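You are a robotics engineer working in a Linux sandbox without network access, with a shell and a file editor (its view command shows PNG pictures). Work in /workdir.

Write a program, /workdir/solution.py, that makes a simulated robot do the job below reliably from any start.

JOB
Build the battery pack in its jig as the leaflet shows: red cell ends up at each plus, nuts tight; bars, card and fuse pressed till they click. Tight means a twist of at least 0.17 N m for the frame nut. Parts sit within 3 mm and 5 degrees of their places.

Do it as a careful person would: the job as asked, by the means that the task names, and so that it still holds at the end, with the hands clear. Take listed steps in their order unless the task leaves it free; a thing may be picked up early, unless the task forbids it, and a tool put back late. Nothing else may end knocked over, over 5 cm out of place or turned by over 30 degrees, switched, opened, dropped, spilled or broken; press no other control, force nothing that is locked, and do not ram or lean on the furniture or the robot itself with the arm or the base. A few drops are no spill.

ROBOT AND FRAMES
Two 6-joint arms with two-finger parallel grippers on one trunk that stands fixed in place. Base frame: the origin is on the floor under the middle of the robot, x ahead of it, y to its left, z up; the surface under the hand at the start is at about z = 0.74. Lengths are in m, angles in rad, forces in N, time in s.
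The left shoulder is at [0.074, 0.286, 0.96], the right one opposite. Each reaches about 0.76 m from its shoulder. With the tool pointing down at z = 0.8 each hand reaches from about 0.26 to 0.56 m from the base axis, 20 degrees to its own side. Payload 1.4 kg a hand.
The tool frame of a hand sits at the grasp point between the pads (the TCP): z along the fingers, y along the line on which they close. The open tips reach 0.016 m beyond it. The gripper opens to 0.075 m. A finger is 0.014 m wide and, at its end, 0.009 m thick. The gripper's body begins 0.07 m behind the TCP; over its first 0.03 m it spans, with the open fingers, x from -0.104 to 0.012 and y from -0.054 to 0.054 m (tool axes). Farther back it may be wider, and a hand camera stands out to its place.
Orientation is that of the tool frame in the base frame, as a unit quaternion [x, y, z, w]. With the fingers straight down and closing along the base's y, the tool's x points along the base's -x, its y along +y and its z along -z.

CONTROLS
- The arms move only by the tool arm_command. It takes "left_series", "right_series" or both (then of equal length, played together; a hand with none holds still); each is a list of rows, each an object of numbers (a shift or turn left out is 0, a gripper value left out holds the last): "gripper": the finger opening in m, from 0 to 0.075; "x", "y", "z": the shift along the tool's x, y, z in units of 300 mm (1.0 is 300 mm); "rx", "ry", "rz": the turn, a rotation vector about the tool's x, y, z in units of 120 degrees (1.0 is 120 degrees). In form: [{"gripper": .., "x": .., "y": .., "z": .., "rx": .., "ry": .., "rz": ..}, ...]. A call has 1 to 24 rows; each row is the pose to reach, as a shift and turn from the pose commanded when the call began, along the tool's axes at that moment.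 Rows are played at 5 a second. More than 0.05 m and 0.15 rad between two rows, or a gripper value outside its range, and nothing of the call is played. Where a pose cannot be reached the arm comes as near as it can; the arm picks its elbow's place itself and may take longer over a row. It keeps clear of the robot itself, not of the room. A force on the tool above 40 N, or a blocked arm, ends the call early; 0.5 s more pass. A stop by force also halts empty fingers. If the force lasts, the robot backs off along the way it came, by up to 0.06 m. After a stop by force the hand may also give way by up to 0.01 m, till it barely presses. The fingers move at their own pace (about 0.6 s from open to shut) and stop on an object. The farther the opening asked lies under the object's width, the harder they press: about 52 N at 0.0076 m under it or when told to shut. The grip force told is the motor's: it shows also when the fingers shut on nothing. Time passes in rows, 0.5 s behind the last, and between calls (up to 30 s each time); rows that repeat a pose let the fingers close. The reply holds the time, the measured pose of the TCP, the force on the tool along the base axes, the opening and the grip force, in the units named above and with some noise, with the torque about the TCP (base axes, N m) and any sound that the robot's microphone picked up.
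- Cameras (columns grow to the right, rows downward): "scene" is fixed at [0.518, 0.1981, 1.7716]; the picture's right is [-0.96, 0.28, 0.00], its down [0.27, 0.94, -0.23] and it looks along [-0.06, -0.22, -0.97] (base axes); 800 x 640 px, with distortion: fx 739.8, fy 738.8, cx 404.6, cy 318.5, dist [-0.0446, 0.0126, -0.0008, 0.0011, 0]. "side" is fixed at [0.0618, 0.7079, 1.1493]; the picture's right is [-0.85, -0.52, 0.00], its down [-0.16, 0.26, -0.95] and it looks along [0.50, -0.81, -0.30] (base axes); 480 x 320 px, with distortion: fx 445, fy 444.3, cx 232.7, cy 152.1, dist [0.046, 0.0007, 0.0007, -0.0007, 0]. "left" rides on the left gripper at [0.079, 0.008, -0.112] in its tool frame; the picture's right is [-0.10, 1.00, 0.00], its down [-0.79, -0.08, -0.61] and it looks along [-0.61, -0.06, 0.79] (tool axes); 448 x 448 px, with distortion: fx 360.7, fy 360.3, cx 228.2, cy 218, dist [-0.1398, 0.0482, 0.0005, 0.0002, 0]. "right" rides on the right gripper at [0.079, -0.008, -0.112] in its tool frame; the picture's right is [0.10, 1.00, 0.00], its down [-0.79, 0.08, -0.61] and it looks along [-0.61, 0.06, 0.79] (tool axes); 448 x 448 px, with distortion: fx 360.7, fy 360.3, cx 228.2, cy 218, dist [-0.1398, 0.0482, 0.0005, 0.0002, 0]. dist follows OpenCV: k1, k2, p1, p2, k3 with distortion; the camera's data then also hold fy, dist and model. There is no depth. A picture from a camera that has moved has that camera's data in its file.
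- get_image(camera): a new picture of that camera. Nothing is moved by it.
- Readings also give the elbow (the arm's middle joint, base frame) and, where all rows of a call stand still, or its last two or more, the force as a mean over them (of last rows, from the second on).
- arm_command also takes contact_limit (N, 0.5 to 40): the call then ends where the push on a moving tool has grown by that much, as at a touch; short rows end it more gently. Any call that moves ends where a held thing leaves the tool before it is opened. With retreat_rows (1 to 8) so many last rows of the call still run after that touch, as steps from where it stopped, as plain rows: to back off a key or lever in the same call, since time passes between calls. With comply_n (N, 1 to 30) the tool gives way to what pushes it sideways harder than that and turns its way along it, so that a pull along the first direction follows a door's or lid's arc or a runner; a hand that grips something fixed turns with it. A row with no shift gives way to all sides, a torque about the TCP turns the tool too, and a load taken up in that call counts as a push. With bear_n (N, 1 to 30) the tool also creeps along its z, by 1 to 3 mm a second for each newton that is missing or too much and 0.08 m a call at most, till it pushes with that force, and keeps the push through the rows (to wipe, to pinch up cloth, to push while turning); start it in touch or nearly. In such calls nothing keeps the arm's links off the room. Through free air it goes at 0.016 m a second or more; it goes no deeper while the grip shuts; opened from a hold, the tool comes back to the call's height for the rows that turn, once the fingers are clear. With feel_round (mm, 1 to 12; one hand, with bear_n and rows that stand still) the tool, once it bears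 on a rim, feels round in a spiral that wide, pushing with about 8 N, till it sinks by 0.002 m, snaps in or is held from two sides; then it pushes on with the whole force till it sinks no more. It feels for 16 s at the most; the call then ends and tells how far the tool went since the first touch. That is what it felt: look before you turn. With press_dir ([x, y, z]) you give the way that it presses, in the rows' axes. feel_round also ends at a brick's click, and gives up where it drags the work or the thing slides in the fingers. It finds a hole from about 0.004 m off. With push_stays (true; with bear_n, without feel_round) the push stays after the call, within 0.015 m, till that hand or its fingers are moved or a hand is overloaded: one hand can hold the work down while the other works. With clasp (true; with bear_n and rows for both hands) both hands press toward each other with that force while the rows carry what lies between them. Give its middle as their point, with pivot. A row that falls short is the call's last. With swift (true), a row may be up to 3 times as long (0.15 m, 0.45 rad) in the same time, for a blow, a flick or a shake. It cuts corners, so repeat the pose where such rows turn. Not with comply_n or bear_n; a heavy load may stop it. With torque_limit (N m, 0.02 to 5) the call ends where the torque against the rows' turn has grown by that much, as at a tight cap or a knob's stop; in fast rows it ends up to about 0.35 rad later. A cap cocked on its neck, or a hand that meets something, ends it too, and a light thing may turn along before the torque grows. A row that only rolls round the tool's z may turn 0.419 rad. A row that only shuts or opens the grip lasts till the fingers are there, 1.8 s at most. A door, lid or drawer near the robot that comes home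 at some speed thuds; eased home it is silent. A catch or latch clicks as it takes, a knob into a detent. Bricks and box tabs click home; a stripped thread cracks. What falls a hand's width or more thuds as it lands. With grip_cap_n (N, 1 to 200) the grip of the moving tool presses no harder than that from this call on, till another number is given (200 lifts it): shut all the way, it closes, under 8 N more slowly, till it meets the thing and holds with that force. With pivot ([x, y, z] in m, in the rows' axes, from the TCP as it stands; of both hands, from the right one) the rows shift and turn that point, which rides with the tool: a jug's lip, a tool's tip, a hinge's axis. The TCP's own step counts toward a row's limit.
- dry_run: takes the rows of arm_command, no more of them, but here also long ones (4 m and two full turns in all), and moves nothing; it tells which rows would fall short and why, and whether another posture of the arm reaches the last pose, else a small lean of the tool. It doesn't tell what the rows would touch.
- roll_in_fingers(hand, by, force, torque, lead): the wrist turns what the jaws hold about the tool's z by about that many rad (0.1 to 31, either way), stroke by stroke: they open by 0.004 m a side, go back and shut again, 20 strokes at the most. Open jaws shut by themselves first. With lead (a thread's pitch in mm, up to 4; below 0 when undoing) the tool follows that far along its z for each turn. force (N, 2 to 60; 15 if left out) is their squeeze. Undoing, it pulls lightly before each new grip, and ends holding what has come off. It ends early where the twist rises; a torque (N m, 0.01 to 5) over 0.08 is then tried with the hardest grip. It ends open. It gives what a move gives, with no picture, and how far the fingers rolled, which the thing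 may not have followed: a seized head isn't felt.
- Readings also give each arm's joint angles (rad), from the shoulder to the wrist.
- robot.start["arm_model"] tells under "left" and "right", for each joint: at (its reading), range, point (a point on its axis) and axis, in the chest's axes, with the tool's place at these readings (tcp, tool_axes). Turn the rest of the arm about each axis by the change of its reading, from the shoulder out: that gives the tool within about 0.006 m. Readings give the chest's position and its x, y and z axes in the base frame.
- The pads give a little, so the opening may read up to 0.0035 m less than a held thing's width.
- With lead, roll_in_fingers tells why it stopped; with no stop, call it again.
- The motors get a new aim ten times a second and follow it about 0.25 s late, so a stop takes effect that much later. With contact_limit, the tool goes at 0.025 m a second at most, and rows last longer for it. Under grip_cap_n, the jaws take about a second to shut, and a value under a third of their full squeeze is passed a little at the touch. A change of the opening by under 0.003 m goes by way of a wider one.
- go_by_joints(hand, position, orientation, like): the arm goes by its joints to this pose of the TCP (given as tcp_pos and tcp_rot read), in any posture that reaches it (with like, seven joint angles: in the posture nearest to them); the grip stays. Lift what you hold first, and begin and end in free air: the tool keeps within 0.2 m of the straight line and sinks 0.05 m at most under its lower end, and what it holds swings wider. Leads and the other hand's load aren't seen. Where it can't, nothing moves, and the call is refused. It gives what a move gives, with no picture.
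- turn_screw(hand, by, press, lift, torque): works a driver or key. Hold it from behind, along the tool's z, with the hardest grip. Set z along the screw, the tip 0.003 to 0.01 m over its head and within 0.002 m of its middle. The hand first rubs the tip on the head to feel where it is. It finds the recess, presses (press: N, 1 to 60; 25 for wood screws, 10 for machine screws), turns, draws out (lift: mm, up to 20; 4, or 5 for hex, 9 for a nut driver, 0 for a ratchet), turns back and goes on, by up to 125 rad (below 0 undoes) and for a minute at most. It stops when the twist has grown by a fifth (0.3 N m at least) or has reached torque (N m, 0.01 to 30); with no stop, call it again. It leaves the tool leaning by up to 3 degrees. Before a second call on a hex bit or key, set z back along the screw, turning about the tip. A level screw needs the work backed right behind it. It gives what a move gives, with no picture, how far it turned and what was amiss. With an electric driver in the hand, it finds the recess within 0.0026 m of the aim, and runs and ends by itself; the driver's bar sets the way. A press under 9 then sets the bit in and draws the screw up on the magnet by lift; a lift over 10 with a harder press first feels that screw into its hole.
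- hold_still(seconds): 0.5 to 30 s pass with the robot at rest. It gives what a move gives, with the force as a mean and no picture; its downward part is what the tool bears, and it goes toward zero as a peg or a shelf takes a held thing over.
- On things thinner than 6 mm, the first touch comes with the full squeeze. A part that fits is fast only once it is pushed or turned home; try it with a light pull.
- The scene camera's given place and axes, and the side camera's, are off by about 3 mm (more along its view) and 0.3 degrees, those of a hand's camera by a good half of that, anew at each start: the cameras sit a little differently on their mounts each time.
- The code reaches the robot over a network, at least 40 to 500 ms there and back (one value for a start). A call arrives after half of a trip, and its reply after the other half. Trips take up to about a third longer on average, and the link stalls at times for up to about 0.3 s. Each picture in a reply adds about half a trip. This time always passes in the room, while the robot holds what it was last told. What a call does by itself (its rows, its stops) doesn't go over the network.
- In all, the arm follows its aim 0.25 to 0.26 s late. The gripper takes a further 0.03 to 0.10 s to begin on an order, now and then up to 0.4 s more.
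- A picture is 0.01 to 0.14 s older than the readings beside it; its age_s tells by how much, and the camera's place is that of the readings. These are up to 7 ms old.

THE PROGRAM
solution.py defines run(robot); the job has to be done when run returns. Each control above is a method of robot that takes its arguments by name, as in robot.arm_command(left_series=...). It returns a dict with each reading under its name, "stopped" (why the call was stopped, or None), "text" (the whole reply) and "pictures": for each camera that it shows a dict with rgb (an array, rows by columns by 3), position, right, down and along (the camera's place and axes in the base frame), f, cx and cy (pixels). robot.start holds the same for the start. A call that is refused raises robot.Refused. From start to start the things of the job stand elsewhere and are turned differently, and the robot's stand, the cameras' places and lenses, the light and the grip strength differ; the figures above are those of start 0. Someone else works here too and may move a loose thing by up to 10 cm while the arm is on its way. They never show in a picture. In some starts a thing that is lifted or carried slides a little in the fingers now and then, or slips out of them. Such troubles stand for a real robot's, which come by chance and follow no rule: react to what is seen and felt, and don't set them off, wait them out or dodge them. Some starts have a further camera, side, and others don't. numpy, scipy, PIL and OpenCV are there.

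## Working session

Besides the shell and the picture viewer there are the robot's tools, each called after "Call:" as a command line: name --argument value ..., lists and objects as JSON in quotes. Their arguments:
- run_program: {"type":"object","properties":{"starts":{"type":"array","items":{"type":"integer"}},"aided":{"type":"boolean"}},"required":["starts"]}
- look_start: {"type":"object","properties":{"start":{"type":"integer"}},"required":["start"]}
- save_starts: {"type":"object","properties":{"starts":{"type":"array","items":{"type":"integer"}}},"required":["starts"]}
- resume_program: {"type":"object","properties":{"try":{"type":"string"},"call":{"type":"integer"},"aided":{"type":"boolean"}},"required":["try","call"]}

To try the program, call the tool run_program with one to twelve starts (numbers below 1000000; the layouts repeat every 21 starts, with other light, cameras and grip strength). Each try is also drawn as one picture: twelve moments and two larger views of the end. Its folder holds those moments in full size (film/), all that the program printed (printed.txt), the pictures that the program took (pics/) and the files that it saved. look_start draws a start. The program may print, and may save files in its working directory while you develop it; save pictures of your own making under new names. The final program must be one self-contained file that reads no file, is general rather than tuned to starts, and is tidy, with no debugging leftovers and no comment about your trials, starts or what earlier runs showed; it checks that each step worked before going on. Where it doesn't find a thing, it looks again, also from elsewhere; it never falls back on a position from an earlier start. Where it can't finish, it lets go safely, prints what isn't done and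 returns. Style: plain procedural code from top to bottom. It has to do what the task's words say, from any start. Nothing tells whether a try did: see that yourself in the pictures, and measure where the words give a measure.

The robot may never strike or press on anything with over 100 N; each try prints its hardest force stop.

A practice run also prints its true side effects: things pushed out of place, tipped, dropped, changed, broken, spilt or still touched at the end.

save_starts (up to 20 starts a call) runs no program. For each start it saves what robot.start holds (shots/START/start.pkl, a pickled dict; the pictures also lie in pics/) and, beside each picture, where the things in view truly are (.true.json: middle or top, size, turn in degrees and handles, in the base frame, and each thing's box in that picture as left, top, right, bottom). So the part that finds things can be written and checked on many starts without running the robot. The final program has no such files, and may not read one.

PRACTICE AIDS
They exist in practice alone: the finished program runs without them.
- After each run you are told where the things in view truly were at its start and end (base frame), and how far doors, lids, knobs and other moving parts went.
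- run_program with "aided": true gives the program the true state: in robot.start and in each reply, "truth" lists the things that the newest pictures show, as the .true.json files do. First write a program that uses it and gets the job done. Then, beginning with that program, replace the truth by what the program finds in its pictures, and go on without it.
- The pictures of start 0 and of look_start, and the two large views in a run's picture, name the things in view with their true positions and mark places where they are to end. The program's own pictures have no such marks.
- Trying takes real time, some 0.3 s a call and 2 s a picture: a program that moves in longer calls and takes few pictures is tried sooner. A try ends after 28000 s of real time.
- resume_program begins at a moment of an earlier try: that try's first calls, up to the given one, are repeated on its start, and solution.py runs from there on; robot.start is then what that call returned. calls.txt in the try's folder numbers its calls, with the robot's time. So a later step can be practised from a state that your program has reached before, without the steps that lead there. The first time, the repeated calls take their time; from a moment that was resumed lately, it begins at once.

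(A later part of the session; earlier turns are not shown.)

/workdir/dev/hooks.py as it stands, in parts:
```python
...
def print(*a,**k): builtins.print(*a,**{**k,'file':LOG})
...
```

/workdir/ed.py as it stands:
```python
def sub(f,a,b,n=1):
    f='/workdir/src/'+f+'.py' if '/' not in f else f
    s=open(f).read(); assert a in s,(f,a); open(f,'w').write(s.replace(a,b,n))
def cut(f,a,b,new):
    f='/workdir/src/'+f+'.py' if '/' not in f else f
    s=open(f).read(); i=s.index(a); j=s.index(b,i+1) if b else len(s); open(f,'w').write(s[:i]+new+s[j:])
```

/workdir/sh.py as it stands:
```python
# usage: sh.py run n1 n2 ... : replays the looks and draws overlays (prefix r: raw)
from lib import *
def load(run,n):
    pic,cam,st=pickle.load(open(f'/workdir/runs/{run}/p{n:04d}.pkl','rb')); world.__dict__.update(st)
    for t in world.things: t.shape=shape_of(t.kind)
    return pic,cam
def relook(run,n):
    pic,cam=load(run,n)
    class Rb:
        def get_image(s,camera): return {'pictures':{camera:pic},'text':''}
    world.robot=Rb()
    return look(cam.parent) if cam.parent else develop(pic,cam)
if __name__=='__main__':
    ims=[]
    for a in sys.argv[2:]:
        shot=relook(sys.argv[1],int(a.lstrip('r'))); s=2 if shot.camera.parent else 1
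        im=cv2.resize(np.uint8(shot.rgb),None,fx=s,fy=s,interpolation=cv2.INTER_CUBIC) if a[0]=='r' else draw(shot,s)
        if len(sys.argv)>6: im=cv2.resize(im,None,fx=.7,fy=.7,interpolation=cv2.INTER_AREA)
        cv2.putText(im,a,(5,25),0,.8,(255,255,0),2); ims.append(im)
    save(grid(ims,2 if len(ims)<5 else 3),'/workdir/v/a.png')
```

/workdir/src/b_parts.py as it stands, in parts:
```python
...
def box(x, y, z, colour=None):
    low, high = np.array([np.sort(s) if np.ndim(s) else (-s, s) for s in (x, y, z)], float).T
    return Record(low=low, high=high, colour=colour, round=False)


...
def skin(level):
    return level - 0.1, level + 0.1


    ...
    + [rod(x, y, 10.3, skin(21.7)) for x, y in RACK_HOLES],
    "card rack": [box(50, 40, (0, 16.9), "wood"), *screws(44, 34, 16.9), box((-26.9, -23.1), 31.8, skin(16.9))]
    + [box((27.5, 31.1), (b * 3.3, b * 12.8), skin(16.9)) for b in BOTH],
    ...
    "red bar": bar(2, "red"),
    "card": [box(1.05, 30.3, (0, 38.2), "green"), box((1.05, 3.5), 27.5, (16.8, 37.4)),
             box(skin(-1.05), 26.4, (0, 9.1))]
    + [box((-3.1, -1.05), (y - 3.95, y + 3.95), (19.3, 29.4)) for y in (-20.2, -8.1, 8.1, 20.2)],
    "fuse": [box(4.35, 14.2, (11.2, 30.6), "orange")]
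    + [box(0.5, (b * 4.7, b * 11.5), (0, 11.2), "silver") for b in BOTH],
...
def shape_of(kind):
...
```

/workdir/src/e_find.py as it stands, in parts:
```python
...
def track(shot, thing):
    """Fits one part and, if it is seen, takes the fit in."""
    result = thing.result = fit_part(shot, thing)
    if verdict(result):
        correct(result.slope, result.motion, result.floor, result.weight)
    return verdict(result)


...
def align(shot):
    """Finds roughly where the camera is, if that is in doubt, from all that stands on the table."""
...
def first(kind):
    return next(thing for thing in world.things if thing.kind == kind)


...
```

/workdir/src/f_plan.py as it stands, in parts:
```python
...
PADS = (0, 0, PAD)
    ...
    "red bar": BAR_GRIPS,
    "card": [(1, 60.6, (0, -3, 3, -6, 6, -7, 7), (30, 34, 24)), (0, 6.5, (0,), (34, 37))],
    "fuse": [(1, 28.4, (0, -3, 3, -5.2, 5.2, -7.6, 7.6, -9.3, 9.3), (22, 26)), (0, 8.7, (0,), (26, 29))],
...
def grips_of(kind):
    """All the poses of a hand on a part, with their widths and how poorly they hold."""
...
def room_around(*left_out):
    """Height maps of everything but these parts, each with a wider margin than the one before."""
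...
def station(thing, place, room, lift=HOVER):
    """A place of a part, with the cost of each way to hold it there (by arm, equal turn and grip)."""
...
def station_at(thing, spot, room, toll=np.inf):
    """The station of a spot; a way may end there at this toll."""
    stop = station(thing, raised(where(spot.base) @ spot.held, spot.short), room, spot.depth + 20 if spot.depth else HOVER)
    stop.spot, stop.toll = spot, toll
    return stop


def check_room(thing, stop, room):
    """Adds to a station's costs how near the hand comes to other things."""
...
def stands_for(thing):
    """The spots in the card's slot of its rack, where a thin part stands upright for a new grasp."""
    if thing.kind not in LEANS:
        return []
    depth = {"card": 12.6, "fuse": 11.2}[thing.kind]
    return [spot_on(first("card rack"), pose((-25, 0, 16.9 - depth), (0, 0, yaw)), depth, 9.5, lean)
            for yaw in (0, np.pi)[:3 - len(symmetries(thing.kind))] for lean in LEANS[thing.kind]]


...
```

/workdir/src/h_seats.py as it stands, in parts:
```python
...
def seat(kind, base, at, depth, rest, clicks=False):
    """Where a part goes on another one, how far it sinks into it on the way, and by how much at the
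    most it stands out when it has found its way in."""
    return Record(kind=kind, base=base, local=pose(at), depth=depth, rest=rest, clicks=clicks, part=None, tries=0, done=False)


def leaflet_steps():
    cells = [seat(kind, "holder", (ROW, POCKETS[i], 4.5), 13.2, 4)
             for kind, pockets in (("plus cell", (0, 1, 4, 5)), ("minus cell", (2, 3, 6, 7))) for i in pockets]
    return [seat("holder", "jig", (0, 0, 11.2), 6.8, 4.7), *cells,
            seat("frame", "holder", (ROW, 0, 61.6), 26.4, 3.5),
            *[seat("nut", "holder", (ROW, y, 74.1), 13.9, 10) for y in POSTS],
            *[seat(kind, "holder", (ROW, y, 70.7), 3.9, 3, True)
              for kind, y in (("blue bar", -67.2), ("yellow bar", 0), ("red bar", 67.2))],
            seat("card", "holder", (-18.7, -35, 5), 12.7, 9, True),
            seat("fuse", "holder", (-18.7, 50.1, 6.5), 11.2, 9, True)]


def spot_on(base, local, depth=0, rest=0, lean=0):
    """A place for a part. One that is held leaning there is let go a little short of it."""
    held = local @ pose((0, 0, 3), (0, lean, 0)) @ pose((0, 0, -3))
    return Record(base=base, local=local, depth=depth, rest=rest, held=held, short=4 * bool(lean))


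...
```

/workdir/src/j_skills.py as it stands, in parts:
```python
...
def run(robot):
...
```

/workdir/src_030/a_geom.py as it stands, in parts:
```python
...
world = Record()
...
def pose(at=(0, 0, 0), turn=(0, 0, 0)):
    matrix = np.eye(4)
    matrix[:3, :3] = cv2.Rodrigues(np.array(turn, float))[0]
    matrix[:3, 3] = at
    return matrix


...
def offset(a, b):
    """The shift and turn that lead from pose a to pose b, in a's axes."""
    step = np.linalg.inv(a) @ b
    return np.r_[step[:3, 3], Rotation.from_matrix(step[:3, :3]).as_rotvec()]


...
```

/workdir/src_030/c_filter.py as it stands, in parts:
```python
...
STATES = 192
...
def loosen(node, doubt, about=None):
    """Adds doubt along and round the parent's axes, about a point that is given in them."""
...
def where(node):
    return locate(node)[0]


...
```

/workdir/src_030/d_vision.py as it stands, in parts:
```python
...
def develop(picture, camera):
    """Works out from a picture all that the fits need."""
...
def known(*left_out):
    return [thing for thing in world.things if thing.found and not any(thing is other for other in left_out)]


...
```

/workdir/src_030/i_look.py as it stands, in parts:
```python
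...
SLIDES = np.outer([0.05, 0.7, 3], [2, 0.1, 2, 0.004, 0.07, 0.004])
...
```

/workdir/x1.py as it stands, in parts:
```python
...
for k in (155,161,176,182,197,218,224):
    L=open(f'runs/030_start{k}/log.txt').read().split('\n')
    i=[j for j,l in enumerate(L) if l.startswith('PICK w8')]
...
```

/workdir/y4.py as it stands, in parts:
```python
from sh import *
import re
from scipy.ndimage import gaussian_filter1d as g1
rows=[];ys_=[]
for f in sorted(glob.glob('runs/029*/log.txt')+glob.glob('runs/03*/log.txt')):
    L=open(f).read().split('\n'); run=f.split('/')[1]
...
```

View /workdir/v/a.png

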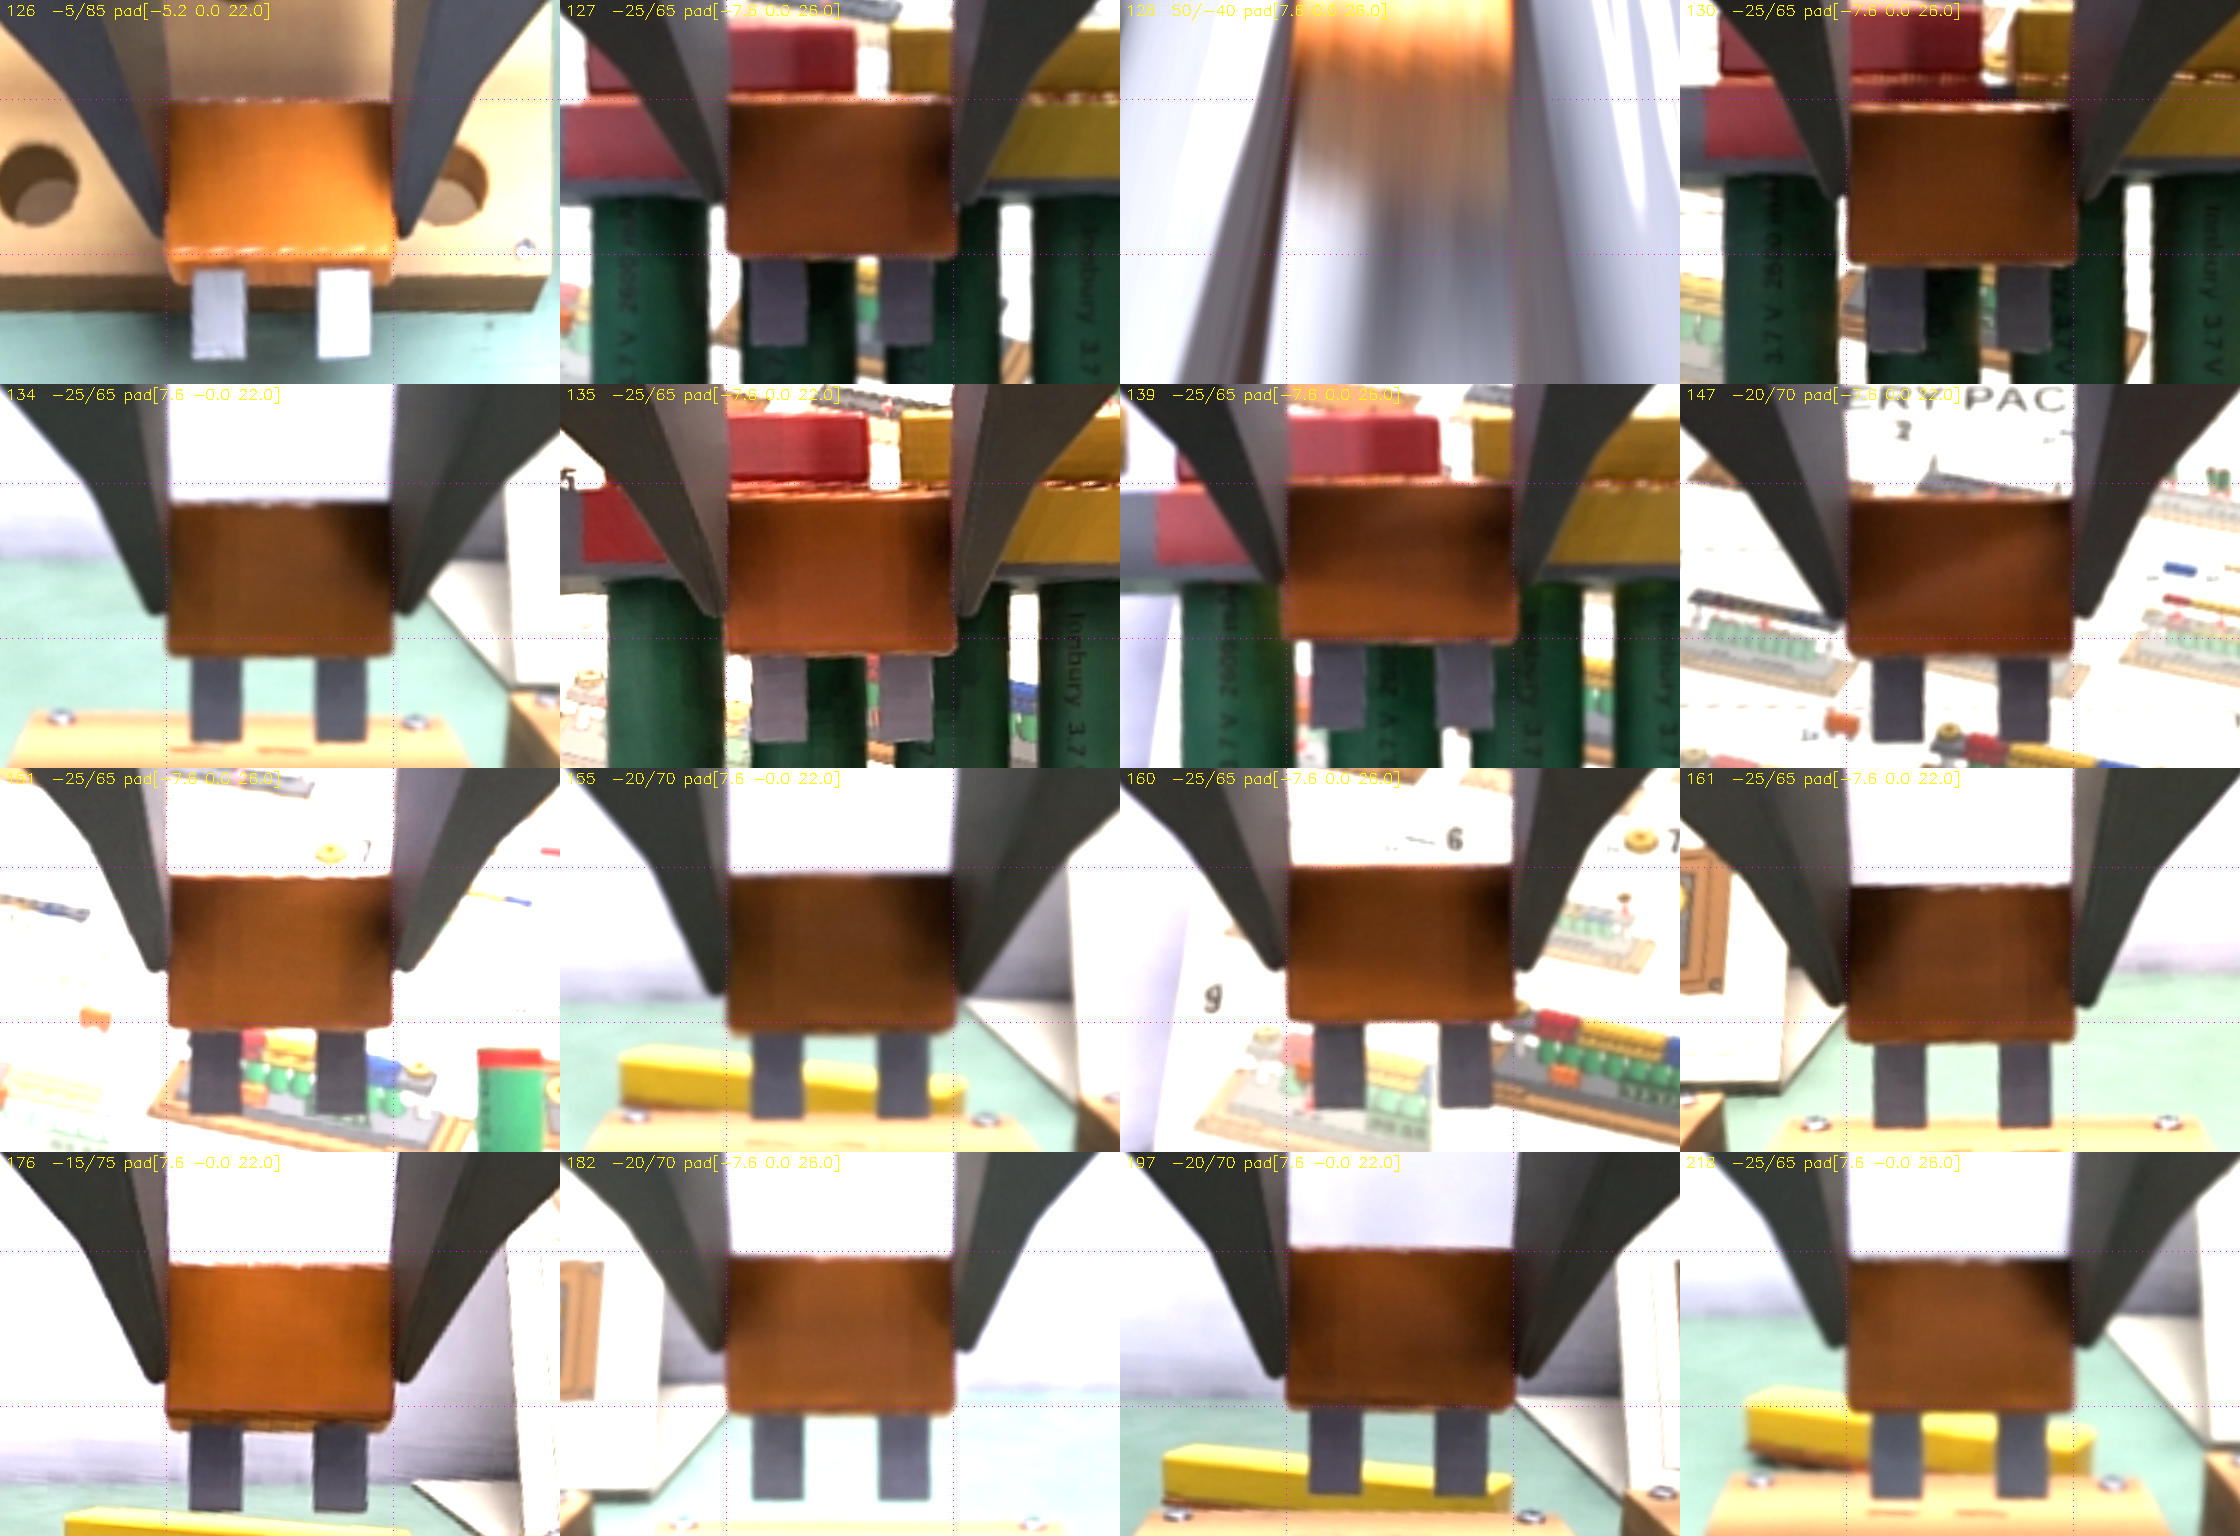

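```bash
cd /workdir && cp -r src src_031 && cat > e1.py <<'E'
from ed import *
cut('src/b_parts.py','    "card": [box(1.05','    "fuse": [box','''    "card": [box(1, 30, (0, 39.8), "green"), box((1, 3.5), 27.5, (18.3, 38.9))]
    + [box(skin(-1), (y - 1.4, y + 1.4), (0, 9.25)) for y in 4.2 * np.arange(-6, 7) - 0.2]
    + [box((-3, -1), (y - 4, y + 4), (20.7, 30.8)) for y in (-20.1, -8, 8, 20.1)],
''')
E
cat ed.py; python e1.py; sed -n 60,70p src/b_parts.py; sed -n 145,152p src/e_find.py; sed -n 228,245p src/e_find.py
cat > y5.py <<'E'
from sh import *
import re
def shift(t): t.local=t.local@pose((0,0,-1.4))
for f in sorted(glob.glob('runs/029*/log.txt')+glob.glob('runs/03*/log.txt')):
    L=open(f).read().split('\n'); run=f.split('/')[1]; out=[]
    for i,l in enumerate(L):
        m=re.match(r'PICK w(\d+) to (holder|card rack).* card (left|right)',l)
        if m and not out:
            ns=[int(x.split()[0]) for x in L[i:] if ' look ' in x][:3]
            for j,n in enumerate(ns):
                if j==1: continue
                pic,cam=load(run,n); arm=cam.parent; t=first('card'); shot=develop(pic,cam); align(shot)
                for o in known(t):
                    if o.kind=='card rack': track(shot,o)
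                shift(t); l0=t.local; loosen(t,np.array([1,1,1,.02,.02,.02]) if j==0 else SLIDES[1],None if j==0 else PADS); track(shot,t); r=t.result
                if r is None: continue
                d=offset(np.eye(4),np.linalg.inv(where(first('card rack')))@where(t)) if j==0 else offset(l0,t.local)
                out.append(f"w{m[1]} {r.support:.2f} {d*[1,1,1,57,57,57]}".replace('  ',' '))
        if l.startswith('SEAT card'):
            n=[int(x.split()[0]) for x in L[:i] if ' look ' in x][-1]
            pic,cam=load(run,n); t=first('card'); shot=develop(pic,cam); align(shot); track(shot,first('holder')); loosen(t,np.array([1,1,1.5,.03,.03,.03])); track(shot,t)
            if t.result: out.append(f"SEAT {t.result.support:.2f} {offset(np.eye(4),t.local)*[1,1,1,57,57,57]}".replace('  ',' '))
    if out: print(run[-3:],' | '.join(out))
E
OMP_NUM_THREADS=1 python - <<'E'
import numpy as np
exec(open('/workdir/y5.py').read().replace("import re","import re; np.set_printoptions(precision=1)"))
E
```

```text
def sub(f,a,b,n=1):
    f='/workdir/src/'+f+'.py' if '/' not in f else f
    s=open(f).read(); assert a in s,(f,a); open(f,'w').write(s.replace(a,b,n))
def cut(f,a,b,new):
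    f='/workdir/src/'+f+'.py' if '/' not in f else f
    s=open(f).read(); i=s.index(a); j=s.index(b,i+1) if b else len(s); open(f,'w').write(s[:i]+new+s[j:])
    "nut": [rod(0, 0, 11.75, (5.9, 15.7), "brass"), rod(0, 0, 6.8, (0, 5.9)), rod(0, 0, 3.8, skin(15.7))],
    "blue bar": bar(2, "blue"),
    "yellow bar": bar(4, "yellow"),
    "red bar": bar(2, "red"),
    "card": [box(1, 30, (0, 39.8), "green"), box((1, 3.5), 27.5, (18.3, 38.9))]
    + [box(skin(-1), (y - 1.4, y + 1.4), (0, 9.25)) for y in 4.2 * np.arange(-6, 7) - 0.2]
    + [box((-3, -1), (y - 4, y + 4), (20.7, 30.8)) for y in (-20.1, -8, 8, 20.1)],
    "fuse": [box(4.35, 14.2, (11.2, 30.6), "orange")]
    + [box(0.5, (b * 4.7, b * 11.5), (0, 11.2), "silver") for b in BOTH],
}


ON_END, ON_BACK, ON_FACE, ON_HEAD = (0, 0, 0), (0, 90, 0), (0, -90, 0), (180, 0, 0)
FIXED = ("jig", "cell rack", "card rack")
# The ways in which each kind may lie, the usual one first.
RESTS = {kind: [ON_END] for kind in SOLIDS} | {"fuse": [ON_BACK], "card": [ON_BACK, ON_FACE]}
RESTS |= {kind: [ON_END, ON_BACK] for kind in SOLIDS if kind.endswith("cell")}
RESTS |= {kind: [ON_END, ON_BACK, ON_HEAD, (0, 40, 0)] for kind in SOLIDS if kind.endswith("bar")}
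RESTS["nut"] = [ON_END, ON_BACK, ON_HEAD, (0, 50, 0)]
        at = (MAP_X[window[0]][row], MAP_Y[window[1]][column], table_level())
        places.append((pose(at, (0, 0, best_yaw[row, column])) @ rest, level))
        cv2.circle(best, (int(column), int(row)), 6, -1, -1)
    return places


def homes_of(thing):
    """The places in the racks where such a part may stand, each with a head start for how likely it is."""
    if thing.kind.endswith("cell"):
        return [("cell rack", pose((x, y, 4)), 0.1) for x, y in RACK_HOLES]
    if thing.kind == "card":
        return [("card rack", pose((-25, 0, 4.3), (0, 0, yaw)) @ pose(turn=(0, 0.05, 0)), head_start)
                for yaw, head_start in ((0, 0.3), (np.pi, 0))]
    return [("card rack", pose((x, 0, 5.9)), 0.1) for x in (29.3, -25) if thing.kind == "fuse"]


def first(kind):
    return next(thing for thing in world.things if thing.kind == kind)
126 w60 0.72 [-25.3  0.  2.6 -0.  2.3 -0.1] | w60 0.89 [ 0.5 -0.1 0.7 -0.3 -1.3 0.1] | SEAT 0.79 [-19. -35.3  4.  0.2  3.1 -0.1]
127 w60 0.66 [-24.9 -0.  2.6  0.1  1.7  0.2] | w60 0.80 [-0.2 -0.2 0.6 -0.5 -1.  0.2] | SEAT 0.67 [-17.3 -35.2  4.4 -0.1 -2.3  0.1]
128 w6 0.83 [-26.  -0.5  3.3 -0.4  1.7  0.3] | w6 0.77 [-1.8 -2.2 -1. -0.5 1.1 0.5] | SEAT 0.73 [-18.4 -36.2  4.1  1.2  0.  -0.6]
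130 w6 0.77 [-25.5  0.1  3.3  0.2  0.8  0.4] | w6 0.74 [ 1. -0.8 -0.5 -0.5 -1.7 -0.4] | SEAT 0.81 [-18.8 -34.7  2.9  0.5 -0.3 -0.2]
131 w60 0.70 [-25.4 -0.2  2.6 -0.  2.5 -0. ] | w60 0.88 [-0.1 0.1 0.2 0.2 -1.4 -0.1] | SEAT 0.77 [-19.3 -35.3  4.  0.2  3.2 -0. ]
134 w6 0.76 [-26.6  0.4  3.  0.1  2.3  0.3] | w6 0.66 [ 1.1 1.2 -0.1 1.4 -2. -0.3] | SEAT 0.88 [-20.4 -37.3  5.7  0.3  2.5 -0.2]
135 w60 0.85 [-24.6 -0.  2.9  0.2  1.2  0.1] | w60 0.92 [-0.9 -0.2 -1. -0.3 0.9 0. ] | SEAT 0.82 [-17.6 -35.6  4.2 -0.8 -0.9 -0.8]
137 w60 0.67 [-24.6 -0.1  2.8 -0.1  0.8  0. ] | w60 0.32 [ 0. 0. 0. 0. -0. 0.]
139 w60 0.64 [-25.  0.  2.5 -0.  1.7 -0.1] | w60 0.84 [-0.1 0. -0.1 0.2 -0.3 -0.1] | SEAT 0.64 [-18.7 -35.3  4.7 -0.2  0.1 -0.5]
140 w6 0.84 [-26.1  0.5  3.2  0.4  1.7  0.1] | w6 0.61 [-2.3 -0.5 0. -0.7 1.9 0.1]
147 w60 0.86 [-25.4  0.2  3.1  0.1  3.  0. ] | w60 0.86 [ 0.4 -0.  0.6 -0.1 -0. -0. ] | SEAT 0.75 [-17.6 -35.1  4.  0.1  0.5 -0.3]
151 w60 0.77 [-25.6  0.1  2.8  0.3  3.9 -0.1] | w60 0.86 [ 0.3 -0.2 -0. -0.4 -0.4 0. ] | SEAT 0.77 [-17.5 -35.1  3.7  0.  -1.  0. ]
155 w6 0.82 [-26.8  0.2  3.  -0.4  2.8  0.2] | w6 0.68 [-1.6 0.3 -0.4 1.6 0.4 0. ] | SEAT 0.76 [-20.1 -34.2  5.9 -0.5  2.7 -0.3]
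156 w60 0.84 [-24.9  0.1  2.8  0.1  1.8  0.1] | w60 0.84 [-1.7 -0.1 0. -0.2 1.7 0. ]
160 w60 0.84 [-26.2  0.  2.7  0.2  4.  -0.1] | w60 0.82 [ 0.8 0.  0.1 0.1 0.6 -0.1] | SEAT 0.78 [-17.4 -35.1  3.5  0.2 -0.3 -0.4]
161 w6 0.84 [-26.6  0.4  2.8 -0.1  2.8  0.2] | w6 0.73 [ 0.6 -0.3 0.5 -1. -1.1 -0.1] | SEAT 0.87 [-19.5 -35.3  2.8 -1.3  0.2  0.7]
176 w6 0.86 [-27.  0.2  2.8 -0.2  3.5  0.3] | w6 0.79 [-3.5 -1.9 -0.2 -1.6 3.6 0.5] | SEAT 0.88 [-19.8 -35.6  3.3  0.5 -3.2  0.1]
182 w6 0.83 [-26.6  0.4  2.6 -0.2  2.8  0.2] | w6 0.77 [ 0.8 0.4 0.3 0.2 -1.5 -0.1] | SEAT 0.82 [-19.9 -34.9  3.3 -1.1  1.2  0.6]
197 w6 0.86 [-26.  0.1  3.  -0.4  1.7  0.3] | w6 0.78 [ 1.4 3.2 0.4 2.3 -2.3 -0.1] | SEAT 0.71 [-19. -34.  3.9  0.4  0.2 -0. ]
203 w6 0.85 [-26.2  0.4  3.  -0.2  2.2  0.1] | w6 0.77 [ 0.3 0.7 0.1 0.6 -0.5 -0.1]
218 w6 0.78 [-26.6  0.2  3.  -0.4  2.7  0.1] | w6 0.75 [ 0.4 -0.2 0.  0.6 -0.9 -0.1] | SEAT 0.32 [-18.7 -35.  5.  0.  0.  0. ]
224 w6 0.76 [-26.6  0.3  2.6 -0.5  2.6  0.3] | w6 0.67 [ 1.3 1.3 0.1 1.4 -2.5 -0.2] | SEAT 0.69 [-19.1 -34.2  4.1 -0.1  0.5  0.2]
168 w61 0.74 [-25.5  0.1  2.7 -0.  2.6 -0. ] | w61 0.86 [ 0.7 -0.1 0.6 -0.1 -1.3 -0. ] | SEAT 0.83 [-18.3 -35.5  3.3  0.2  1.  0.1]
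171 w61 0.85 [-25.4  0.1  2.6  0.2  2.1 -0.1] | w61 0.85 [ 0.5 0.2 -0.4 0.2 0.2 0.1]
172 w61 0.73 [-24.3 -0.  2.9 -0.1  0.7 -0. ] | w61 0.91 [-0.3 -0.1 0.7 -0.3 -0.9 0.1] | SEAT 0.90 [-17.2 -35.1  4.3  0.2 -3.1 -0.3]
177 w61 0.60 [-25.3  0.2  2.5  0.  2.2 -0. ] | w61 0.86 [ 0.4 0.2 -3.5 0. -0.5 0.3]
181 w61 0.65 [-25.3  0.1  2.5  0.1  2.3 -0.1] | w61 0.80 [ 0.6 -0.1 -0.4 -0.1 -1.1 0. ] | SEAT 0.75 [-18.2 -34.8  2.7 -0.6 -1.7  0.3]
185 w61 0.73 [-24.3  0.1  2.8  0.  -0.2  0.1] | w61 0.84 [-1.1 -0.1 0.9 -0.1 0.3 -0.1] | SEAT 0.79 [-19.8 -34.9  3.1  0.8  4.2 -0.4]
239 w6 0.81 [-26.7 -0.1  3.  -0.6  2.7  0.4] | w6 0.66 [ 1.5 1.5 -0.2 4.1 -2.6 0.5]
245 w6 0.87 [-26.6  0.2  3.  -0.2  2.5  0.3] | w6 0.74 [ 0.4 -0.4 -0.1 0.5 -0.7 -0.2] | SEAT 0.79 [-20.1 -35.1  2.8 -1.4  1.1  0.7]
260 w6 0.81 [-26.5  0.3  3.  0.  2.6  0.4] | w6 0.75 [-1.6 1.9 0.2 1.3 0.5 0.3] | SEAT 0.76 [-19.2 -34.8  3.3 -0.9  0.1  0.1]
266 w6 0.78 [-26.2  0.3  2.8  0.1  2.1  0.1] | w6 0.71 [ 0.7 0.2 -0.  0.6 -1. -0.1] | SEAT 0.82 [-19.7 -35.  3.5 -1.1  1.  0.6]
281 w6 0.88 [-26.3  0.3  2.9  0.  2.5  0.3] | w6 0.59 [-0.9 -1.1 -0.3 0.2 1.1 0. ] | SEAT 0.74 [-18.7 -34.7  5.6 -0.6  0.6 -0.4]
287 w6 0.87 [-26.1  0.2  3.  -0.2  2.  0.3] | w6 0.74 [-2.7 1.5 0.4 0.7 2.4 0.4] | SEAT 0.74 [-19.1 -36.8  4.1  0.3  0.2  0.1]
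```

```bash
cd /workdir && cat > e2.py <<'E'
from ed import *
sub('e_find','pose((-25, 0, 4.3), (0, 0, yaw)) @ pose(turn=(0, 0.05, 0))','pose((-25.5, 0, 2.8), (0, 0, yaw)) @ pose(turn=(0, 0.04, 0))')
sub('h_seats','(-18.7, -35, 5), 12.7, 9, True','(-18.7, -35.1, 4), 13.7, 10, True')
sub('f_plan','"card": [(1, 60.6, (0, -3, 3, -6, 6, -7, 7), (30, 34, 24)), (0, 6.5, (0,), (34, 37))],','"card": [(1, 60, (0, -3, 3, -6, 6, -7, 7), (31, 35, 25)), (0, 6.5, (0,), (35.5, 38.5))],')
sub('f_plan','{"card": 12.6, "fuse": 11.2}','{"card": 14.1, "fuse": 11.2}')
sub('f_plan','depth, 9.5, lean)','depth, depth - 1.7, lean)')
E
python e2.py; cat > y6.py <<'E'
from sh import *
import lib
src=open('dev/short.py').read(); D=Record(ghosts=True)
pic,cam=load(sys.argv[1],int(sys.argv[2])); kind=sys.argv[3]
_hm=lib.height_map
def height_map(things):
    extra=[Record(kind='x',shape=shape_of(s.kind),parent=world.seats[0].part,local=s.local,slot=slice(STATES-6,STATES)) for s in world.seats[9:15]] if len(things)>5 else []
    return _hm(list(things)+extra)
lib.height_map=height_map
t=first(kind); seat=[s for s in leaflet_steps() if s.kind==kind][0]; t.grips=grips_of(kind); room=room_around(t); face=t.grips.widths<10
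print(where(t)[:3,3],where(first('holder'))[:3,3])
st=station(t,where(t),room); print('start',np.isfinite(st.costs[1][:,face]).sum(),end=' '); check_room(t,st,room); print(np.isfinite(st.costs[1][:,face]).sum()); s0=st.costs.min(1)
for lean in np.arange(-.4,.41,.04):
    sp=spot_on(first('holder'),seat.local,seat.depth,9,lean); s=station_at(t,sp,room); a=np.isfinite(s.costs[1][:,face]).sum(); check_room(t,s,room)
    print(round(lean,2),a,np.isfinite(s.costs[1][:,face]).sum(),(s.costs.min(1)+s0)[:,face].min())
E
OMP_NUM_THREADS=1 python y6.py 031_start281 252 fuse
```

```text
[ 443.56 -438.7   741.77] [ 314.06 -158.21  750.21]
start 61 48
-0.4 0 0 inf
-0.36 0 0 inf
-0.32 0 0 inf
-0.28 0 0 inf
-0.24 38 0 inf
-0.2 39 0 inf
-0.16 40 0 inf
-0.12 39 0 inf
-0.08 39 0 inf
-0.04 39 0 inf
-0.0 39 0 inf
0.04 39 0 inf
0.08 40 0 inf
0.12 40 0 inf
0.16 40 0 inf
0.2 42 0 inf
0.24 37 0 inf
0.28 28 0 inf
0.32 17 0 inf
0.36 0 0 inf
0.4 0 0 inf
```

```bash
cd /workdir && cat >> y6.py <<'E'
for red in (6,8,10,12,14):
  row=[]
  for lean in -np.arange(.1,.3,.02):
    sp=spot_on(first('holder'),seat.local,seat.depth,9,lean); s=station_at(t,sp,room); w=t.grips.widths.copy(); t.grips.widths-=red*face; check_room(t,s,room); t.grips.widths[:]=w
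    row.append(f'{lean:.2f}:{np.isfinite((s.costs.min(1)+s0)[:,face]).sum()}')
  print(red,*row)
E
for a in "031_start281 252 fuse" "031_start287 176 fuse" "031_start281 63 card" "031_start260 57 card" "031_start239 65 card"; do set -- $a; n=$(ls runs/$1 | grep -o "p[0-9]*.pkl" | tr -d 'p.kl' | awk -v n=$2 '$1+0>=n{print $1+0; exit}'); OMP_NUM_THREADS=1 python y6.py $1 $n $3 | sed -n '1,2p;24,30p'; done; grep -n "^PICK w9\|^PICK w6" -A1 runs/031_start287/log.txt | cut -c1-100
```

```text
[ 443.56 -438.7   741.77] [ 314.06 -158.21  750.21]
start 61 48
6 -0.10:0 -0.12:0 -0.14:0 -0.16:0 -0.18:0 -0.20:3 -0.22:11 -0.24:17 -0.26:19 -0.28:0
8 -0.10:0 -0.12:0 -0.14:0 -0.16:0 -0.18:3 -0.20:11 -0.22:17 -0.24:21 -0.26:21 -0.28:0
10 -0.10:0 -0.12:0 -0.14:0 -0.16:4 -0.18:10 -0.20:15 -0.22:21 -0.24:22 -0.26:22 -0.28:0
12 -0.10:0 -0.12:0 -0.14:6 -0.16:8 -0.18:14 -0.20:21 -0.22:21 -0.24:21 -0.26:22 -0.28:0
14 -0.10:0 -0.12:5 -0.14:6 -0.16:14 -0.18:20 -0.20:21 -0.22:21 -0.24:21 -0.26:21 -0.28:0
[ 446.12 -414.38  775.69] [ 317.51 -131.75  748.73]
start 42 27
6 -0.10:0 -0.12:0 -0.14:0 -0.16:0 -0.18:2 -0.20:9 -0.22:13 -0.24:20 -0.26:23 -0.28:24
8 -0.10:0 -0.12:0 -0.14:0 -0.16:3 -0.18:9 -0.20:13 -0.22:18 -0.24:23 -0.26:24 -0.28:24
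10 -0.10:0 -0.12:0 -0.14:3 -0.16:8 -0.18:10 -0.20:15 -0.22:22 -0.24:23 -0.26:24 -0.28:24
12 -0.10:0 -0.12:6 -0.14:8 -0.16:9 -0.18:14 -0.20:22 -0.22:23 -0.24:23 -0.26:24 -0.28:24
14 -0.10:8 -0.12:8 -0.14:8 -0.16:14 -0.18:19 -0.20:22 -0.22:23 -0.24:23 -0.26:23 -0.28:24
[ 442.7  -439.01  740.03] [ 313.42 -155.6   746.99]
start 67 45
6 -0.10:0 -0.12:4 -0.14:20 -0.16:21 -0.18:22 -0.20:25 -0.22:26 -0.24:27 -0.26:28 -0.28:26
8 -0.10:3 -0.12:19 -0.14:21 -0.16:21 -0.18:23 -0.20:26 -0.22:26 -0.24:28 -0.26:28 -0.28:26
10 -0.10:18 -0.12:20 -0.14:21 -0.16:23 -0.18:26 -0.20:26 -0.22:28 -0.24:28 -0.26:28 -0.28:26
12 -0.10:19 -0.12:20 -0.14:22 -0.16:25 -0.18:26 -0.20:27 -0.22:28 -0.24:28 -0.26:28 -0.28:27
14 -0.10:19 -0.12:21 -0.14:23 -0.16:26 -0.18:26 -0.20:28 -0.22:28 -0.24:28 -0.26:29 -0.28:28
[ 312.12 -165.45  785.55] [ 330.58 -130.51  747.14]
start 64 50
6 -0.10:0 -0.12:0 -0.14:3 -0.16:27 -0.18:34 -0.20:40 -0.22:48 -0.24:54 -0.26:56 -0.28:56
8 -0.10:0 -0.12:2 -0.14:27 -0.16:34 -0.18:35 -0.20:46 -0.22:51 -0.24:55 -0.26:56 -0.28:56
10 -0.10:0 -0.12:27 -0.14:34 -0.16:34 -0.18:46 -0.20:51 -0.22:52 -0.24:54 -0.26:56 -0.28:57
12 -0.10:25 -0.12:30 -0.14:34 -0.16:44 -0.18:49 -0.20:52 -0.22:52 -0.24:53 -0.26:55 -0.28:58
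14 -0.10:26 -0.12:34 -0.14:40 -0.16:48 -0.18:50 -0.20:52 -0.22:52 -0.24:53 -0.26:56 -0.28:58
[ 447.29 -418.73  744.14] [ 319.71 -133.9   751.04]
start 63 43
6 -0.10:0 -0.12:0 -0.14:0 -0.16:5 -0.18:20 -0.20:23 -0.22:25 -0.24:26 -0.26:27 -0.28:28
8 -0.10:0 -0.12:0 -0.14:4 -0.16:21 -0.18:23 -0.20:24 -0.22:26 -0.24:27 -0.26:28 -0.28:28
10 -0.10:0 -0.12:3 -0.14:21 -0.16:23 -0.18:24 -0.20:26 -0.22:27 -0.24:28 -0.26:28 -0.28:28
12 -0.10:0 -0.12:21 -0.14:23 -0.16:24 -0.18:26 -0.20:27 -0.22:28 -0.24:28 -0.26:28 -0.28:28
14 -0.10:21 -0.12:22 -0.14:23 -0.16:25 -0.18:27 -0.20:28 -0.22:28 -0.24:28 -0.26:28 -0.28:28
52:PICK w6 to holder lean -0.23 card right at[444.7 -414.7 740.5] cost 48.7 legs 1 pitch 5/5 pad[0.0
53-  47 t124 arm_ r n13 d[126.5 -280.3 39.2] got[126.0 -278.5 45.4] F[0.4 -0.7 1.1] gap20.5  
--
229:PICK w9 to holder lean 0.28 fuse right at[445.8 -414.8 742.3] cost 48.2 legs 1 pitch 10/10 pad[0
230-  193 t354 arm_ r n17 d[9.2 1.1 21.7] got[9.5 0.2 23.9] F[0.0 0.5 0.6] gap22.6  
--
241:PICK w9 to holder lean 0.28 fuse right at[447.0 -414.2 742.3] cost 48.6 legs 1 pitch 1/0 pad[0.0
242-  203 t367 arm_ r n3 d[20.0 -5.8 1.6] got[19.2 -8.1 4.0] F[0.0 -0.3 1.0] gap22.6  
```

```bash
cd /workdir && grep -H "^TRIAL card face 0.65\|^TRIAL fuse face 0.65" runs/030*/log.txt | sed 's/runs\/030_start//; s/\/log.txt:TRIAL//; s/ face 0.65//; s/-0\.0\b/0/g' | awk '{print $1,$2,$3,$6,$7,$8,$15,$16,$17}' | cut -c1-60 | column -c 200
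```

```text
bash: column: command not found
```

```bash
cd /workdir && grep -H "^TRIAL card face 0.65\|^TRIAL fuse face 0.65" runs/030*/log.txt | sed 's/runs\/030_start//; s/\/log.txt:TRIAL//; s/ face 0.65//; s/-0\.0\b/0/g' | awk '{k=$1" "$2; a[k]=a[k]"  "$3":"$6">"$7">"$8} END{for(k in a) print k,a[k]}' | sort -k2
```

```text
224 card   F:13.9>2.6>2.5  W:13.1>10.2>10.3  F:14.6>3.8>3.6  W:13.6>14.3>14.0  f:14.5>5.2>4.8
218 card   F:14.6>5.8>5.0  W:5.8>5.8>6.2  F:13.3>8.2>6.7  W:12.1>11.3>10.8  f:11.1>10.5>9.3
197 card   F:15.7>5.7>5.0  W:9.1>7.8>6.2  F:16.5>13.9>16.9
161 card   F:16.2>16.3>16.8  W:17.5>16.6>17.3  F:7.2>7.2>6.9  W:18.5>18.3>18.7  f:8.2>6.0>6.5
176 card   F:18.3>17.8>17.8  W:6.6>6.6>6.4  F:6.0>6.0>6.0
182 card   F:5.1>5.1>6.1  W:14.2>14.8>15.9  F:15.2>11.7>4.9  W:12.6>12.5>12.8  f:12.7>11.6>12.9
203 card   F:5.1>5.1>6.1  W:16.0>16.1>15.1  F:12.1>12.3>11.7  W:11.2>11.0>10.8  f:10.8>3.6>3.5
155 card   F:5.9>5.9>6.5  W:6.0>6.0>6.8  F:16.6>7.6>7.7  W:13.1>9.1>9.0  f:11.3>9.5>9.8
155 fuse   F:10.2>9.0>8.6  W:9.5>9.4>9.8
161 fuse   F:12.9>12.7>20.0  W:15.6>16.0>15.2
197 fuse   F:13.2>14.1>13.4  W:12.8>12.9>12.6  F:12.7>13.0>13.3  W:12.4>12.3>12.3  f:12.1>12.3>12.7
224 fuse   F:15.2>15.1>14.6  W:15.3>16.0>16.0  F:16.7>16.7>16.2  W:16.2>16.8>16.8  f:11.9>10.4>11.0
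176 fuse   F:17.9>18.0>17.5
```

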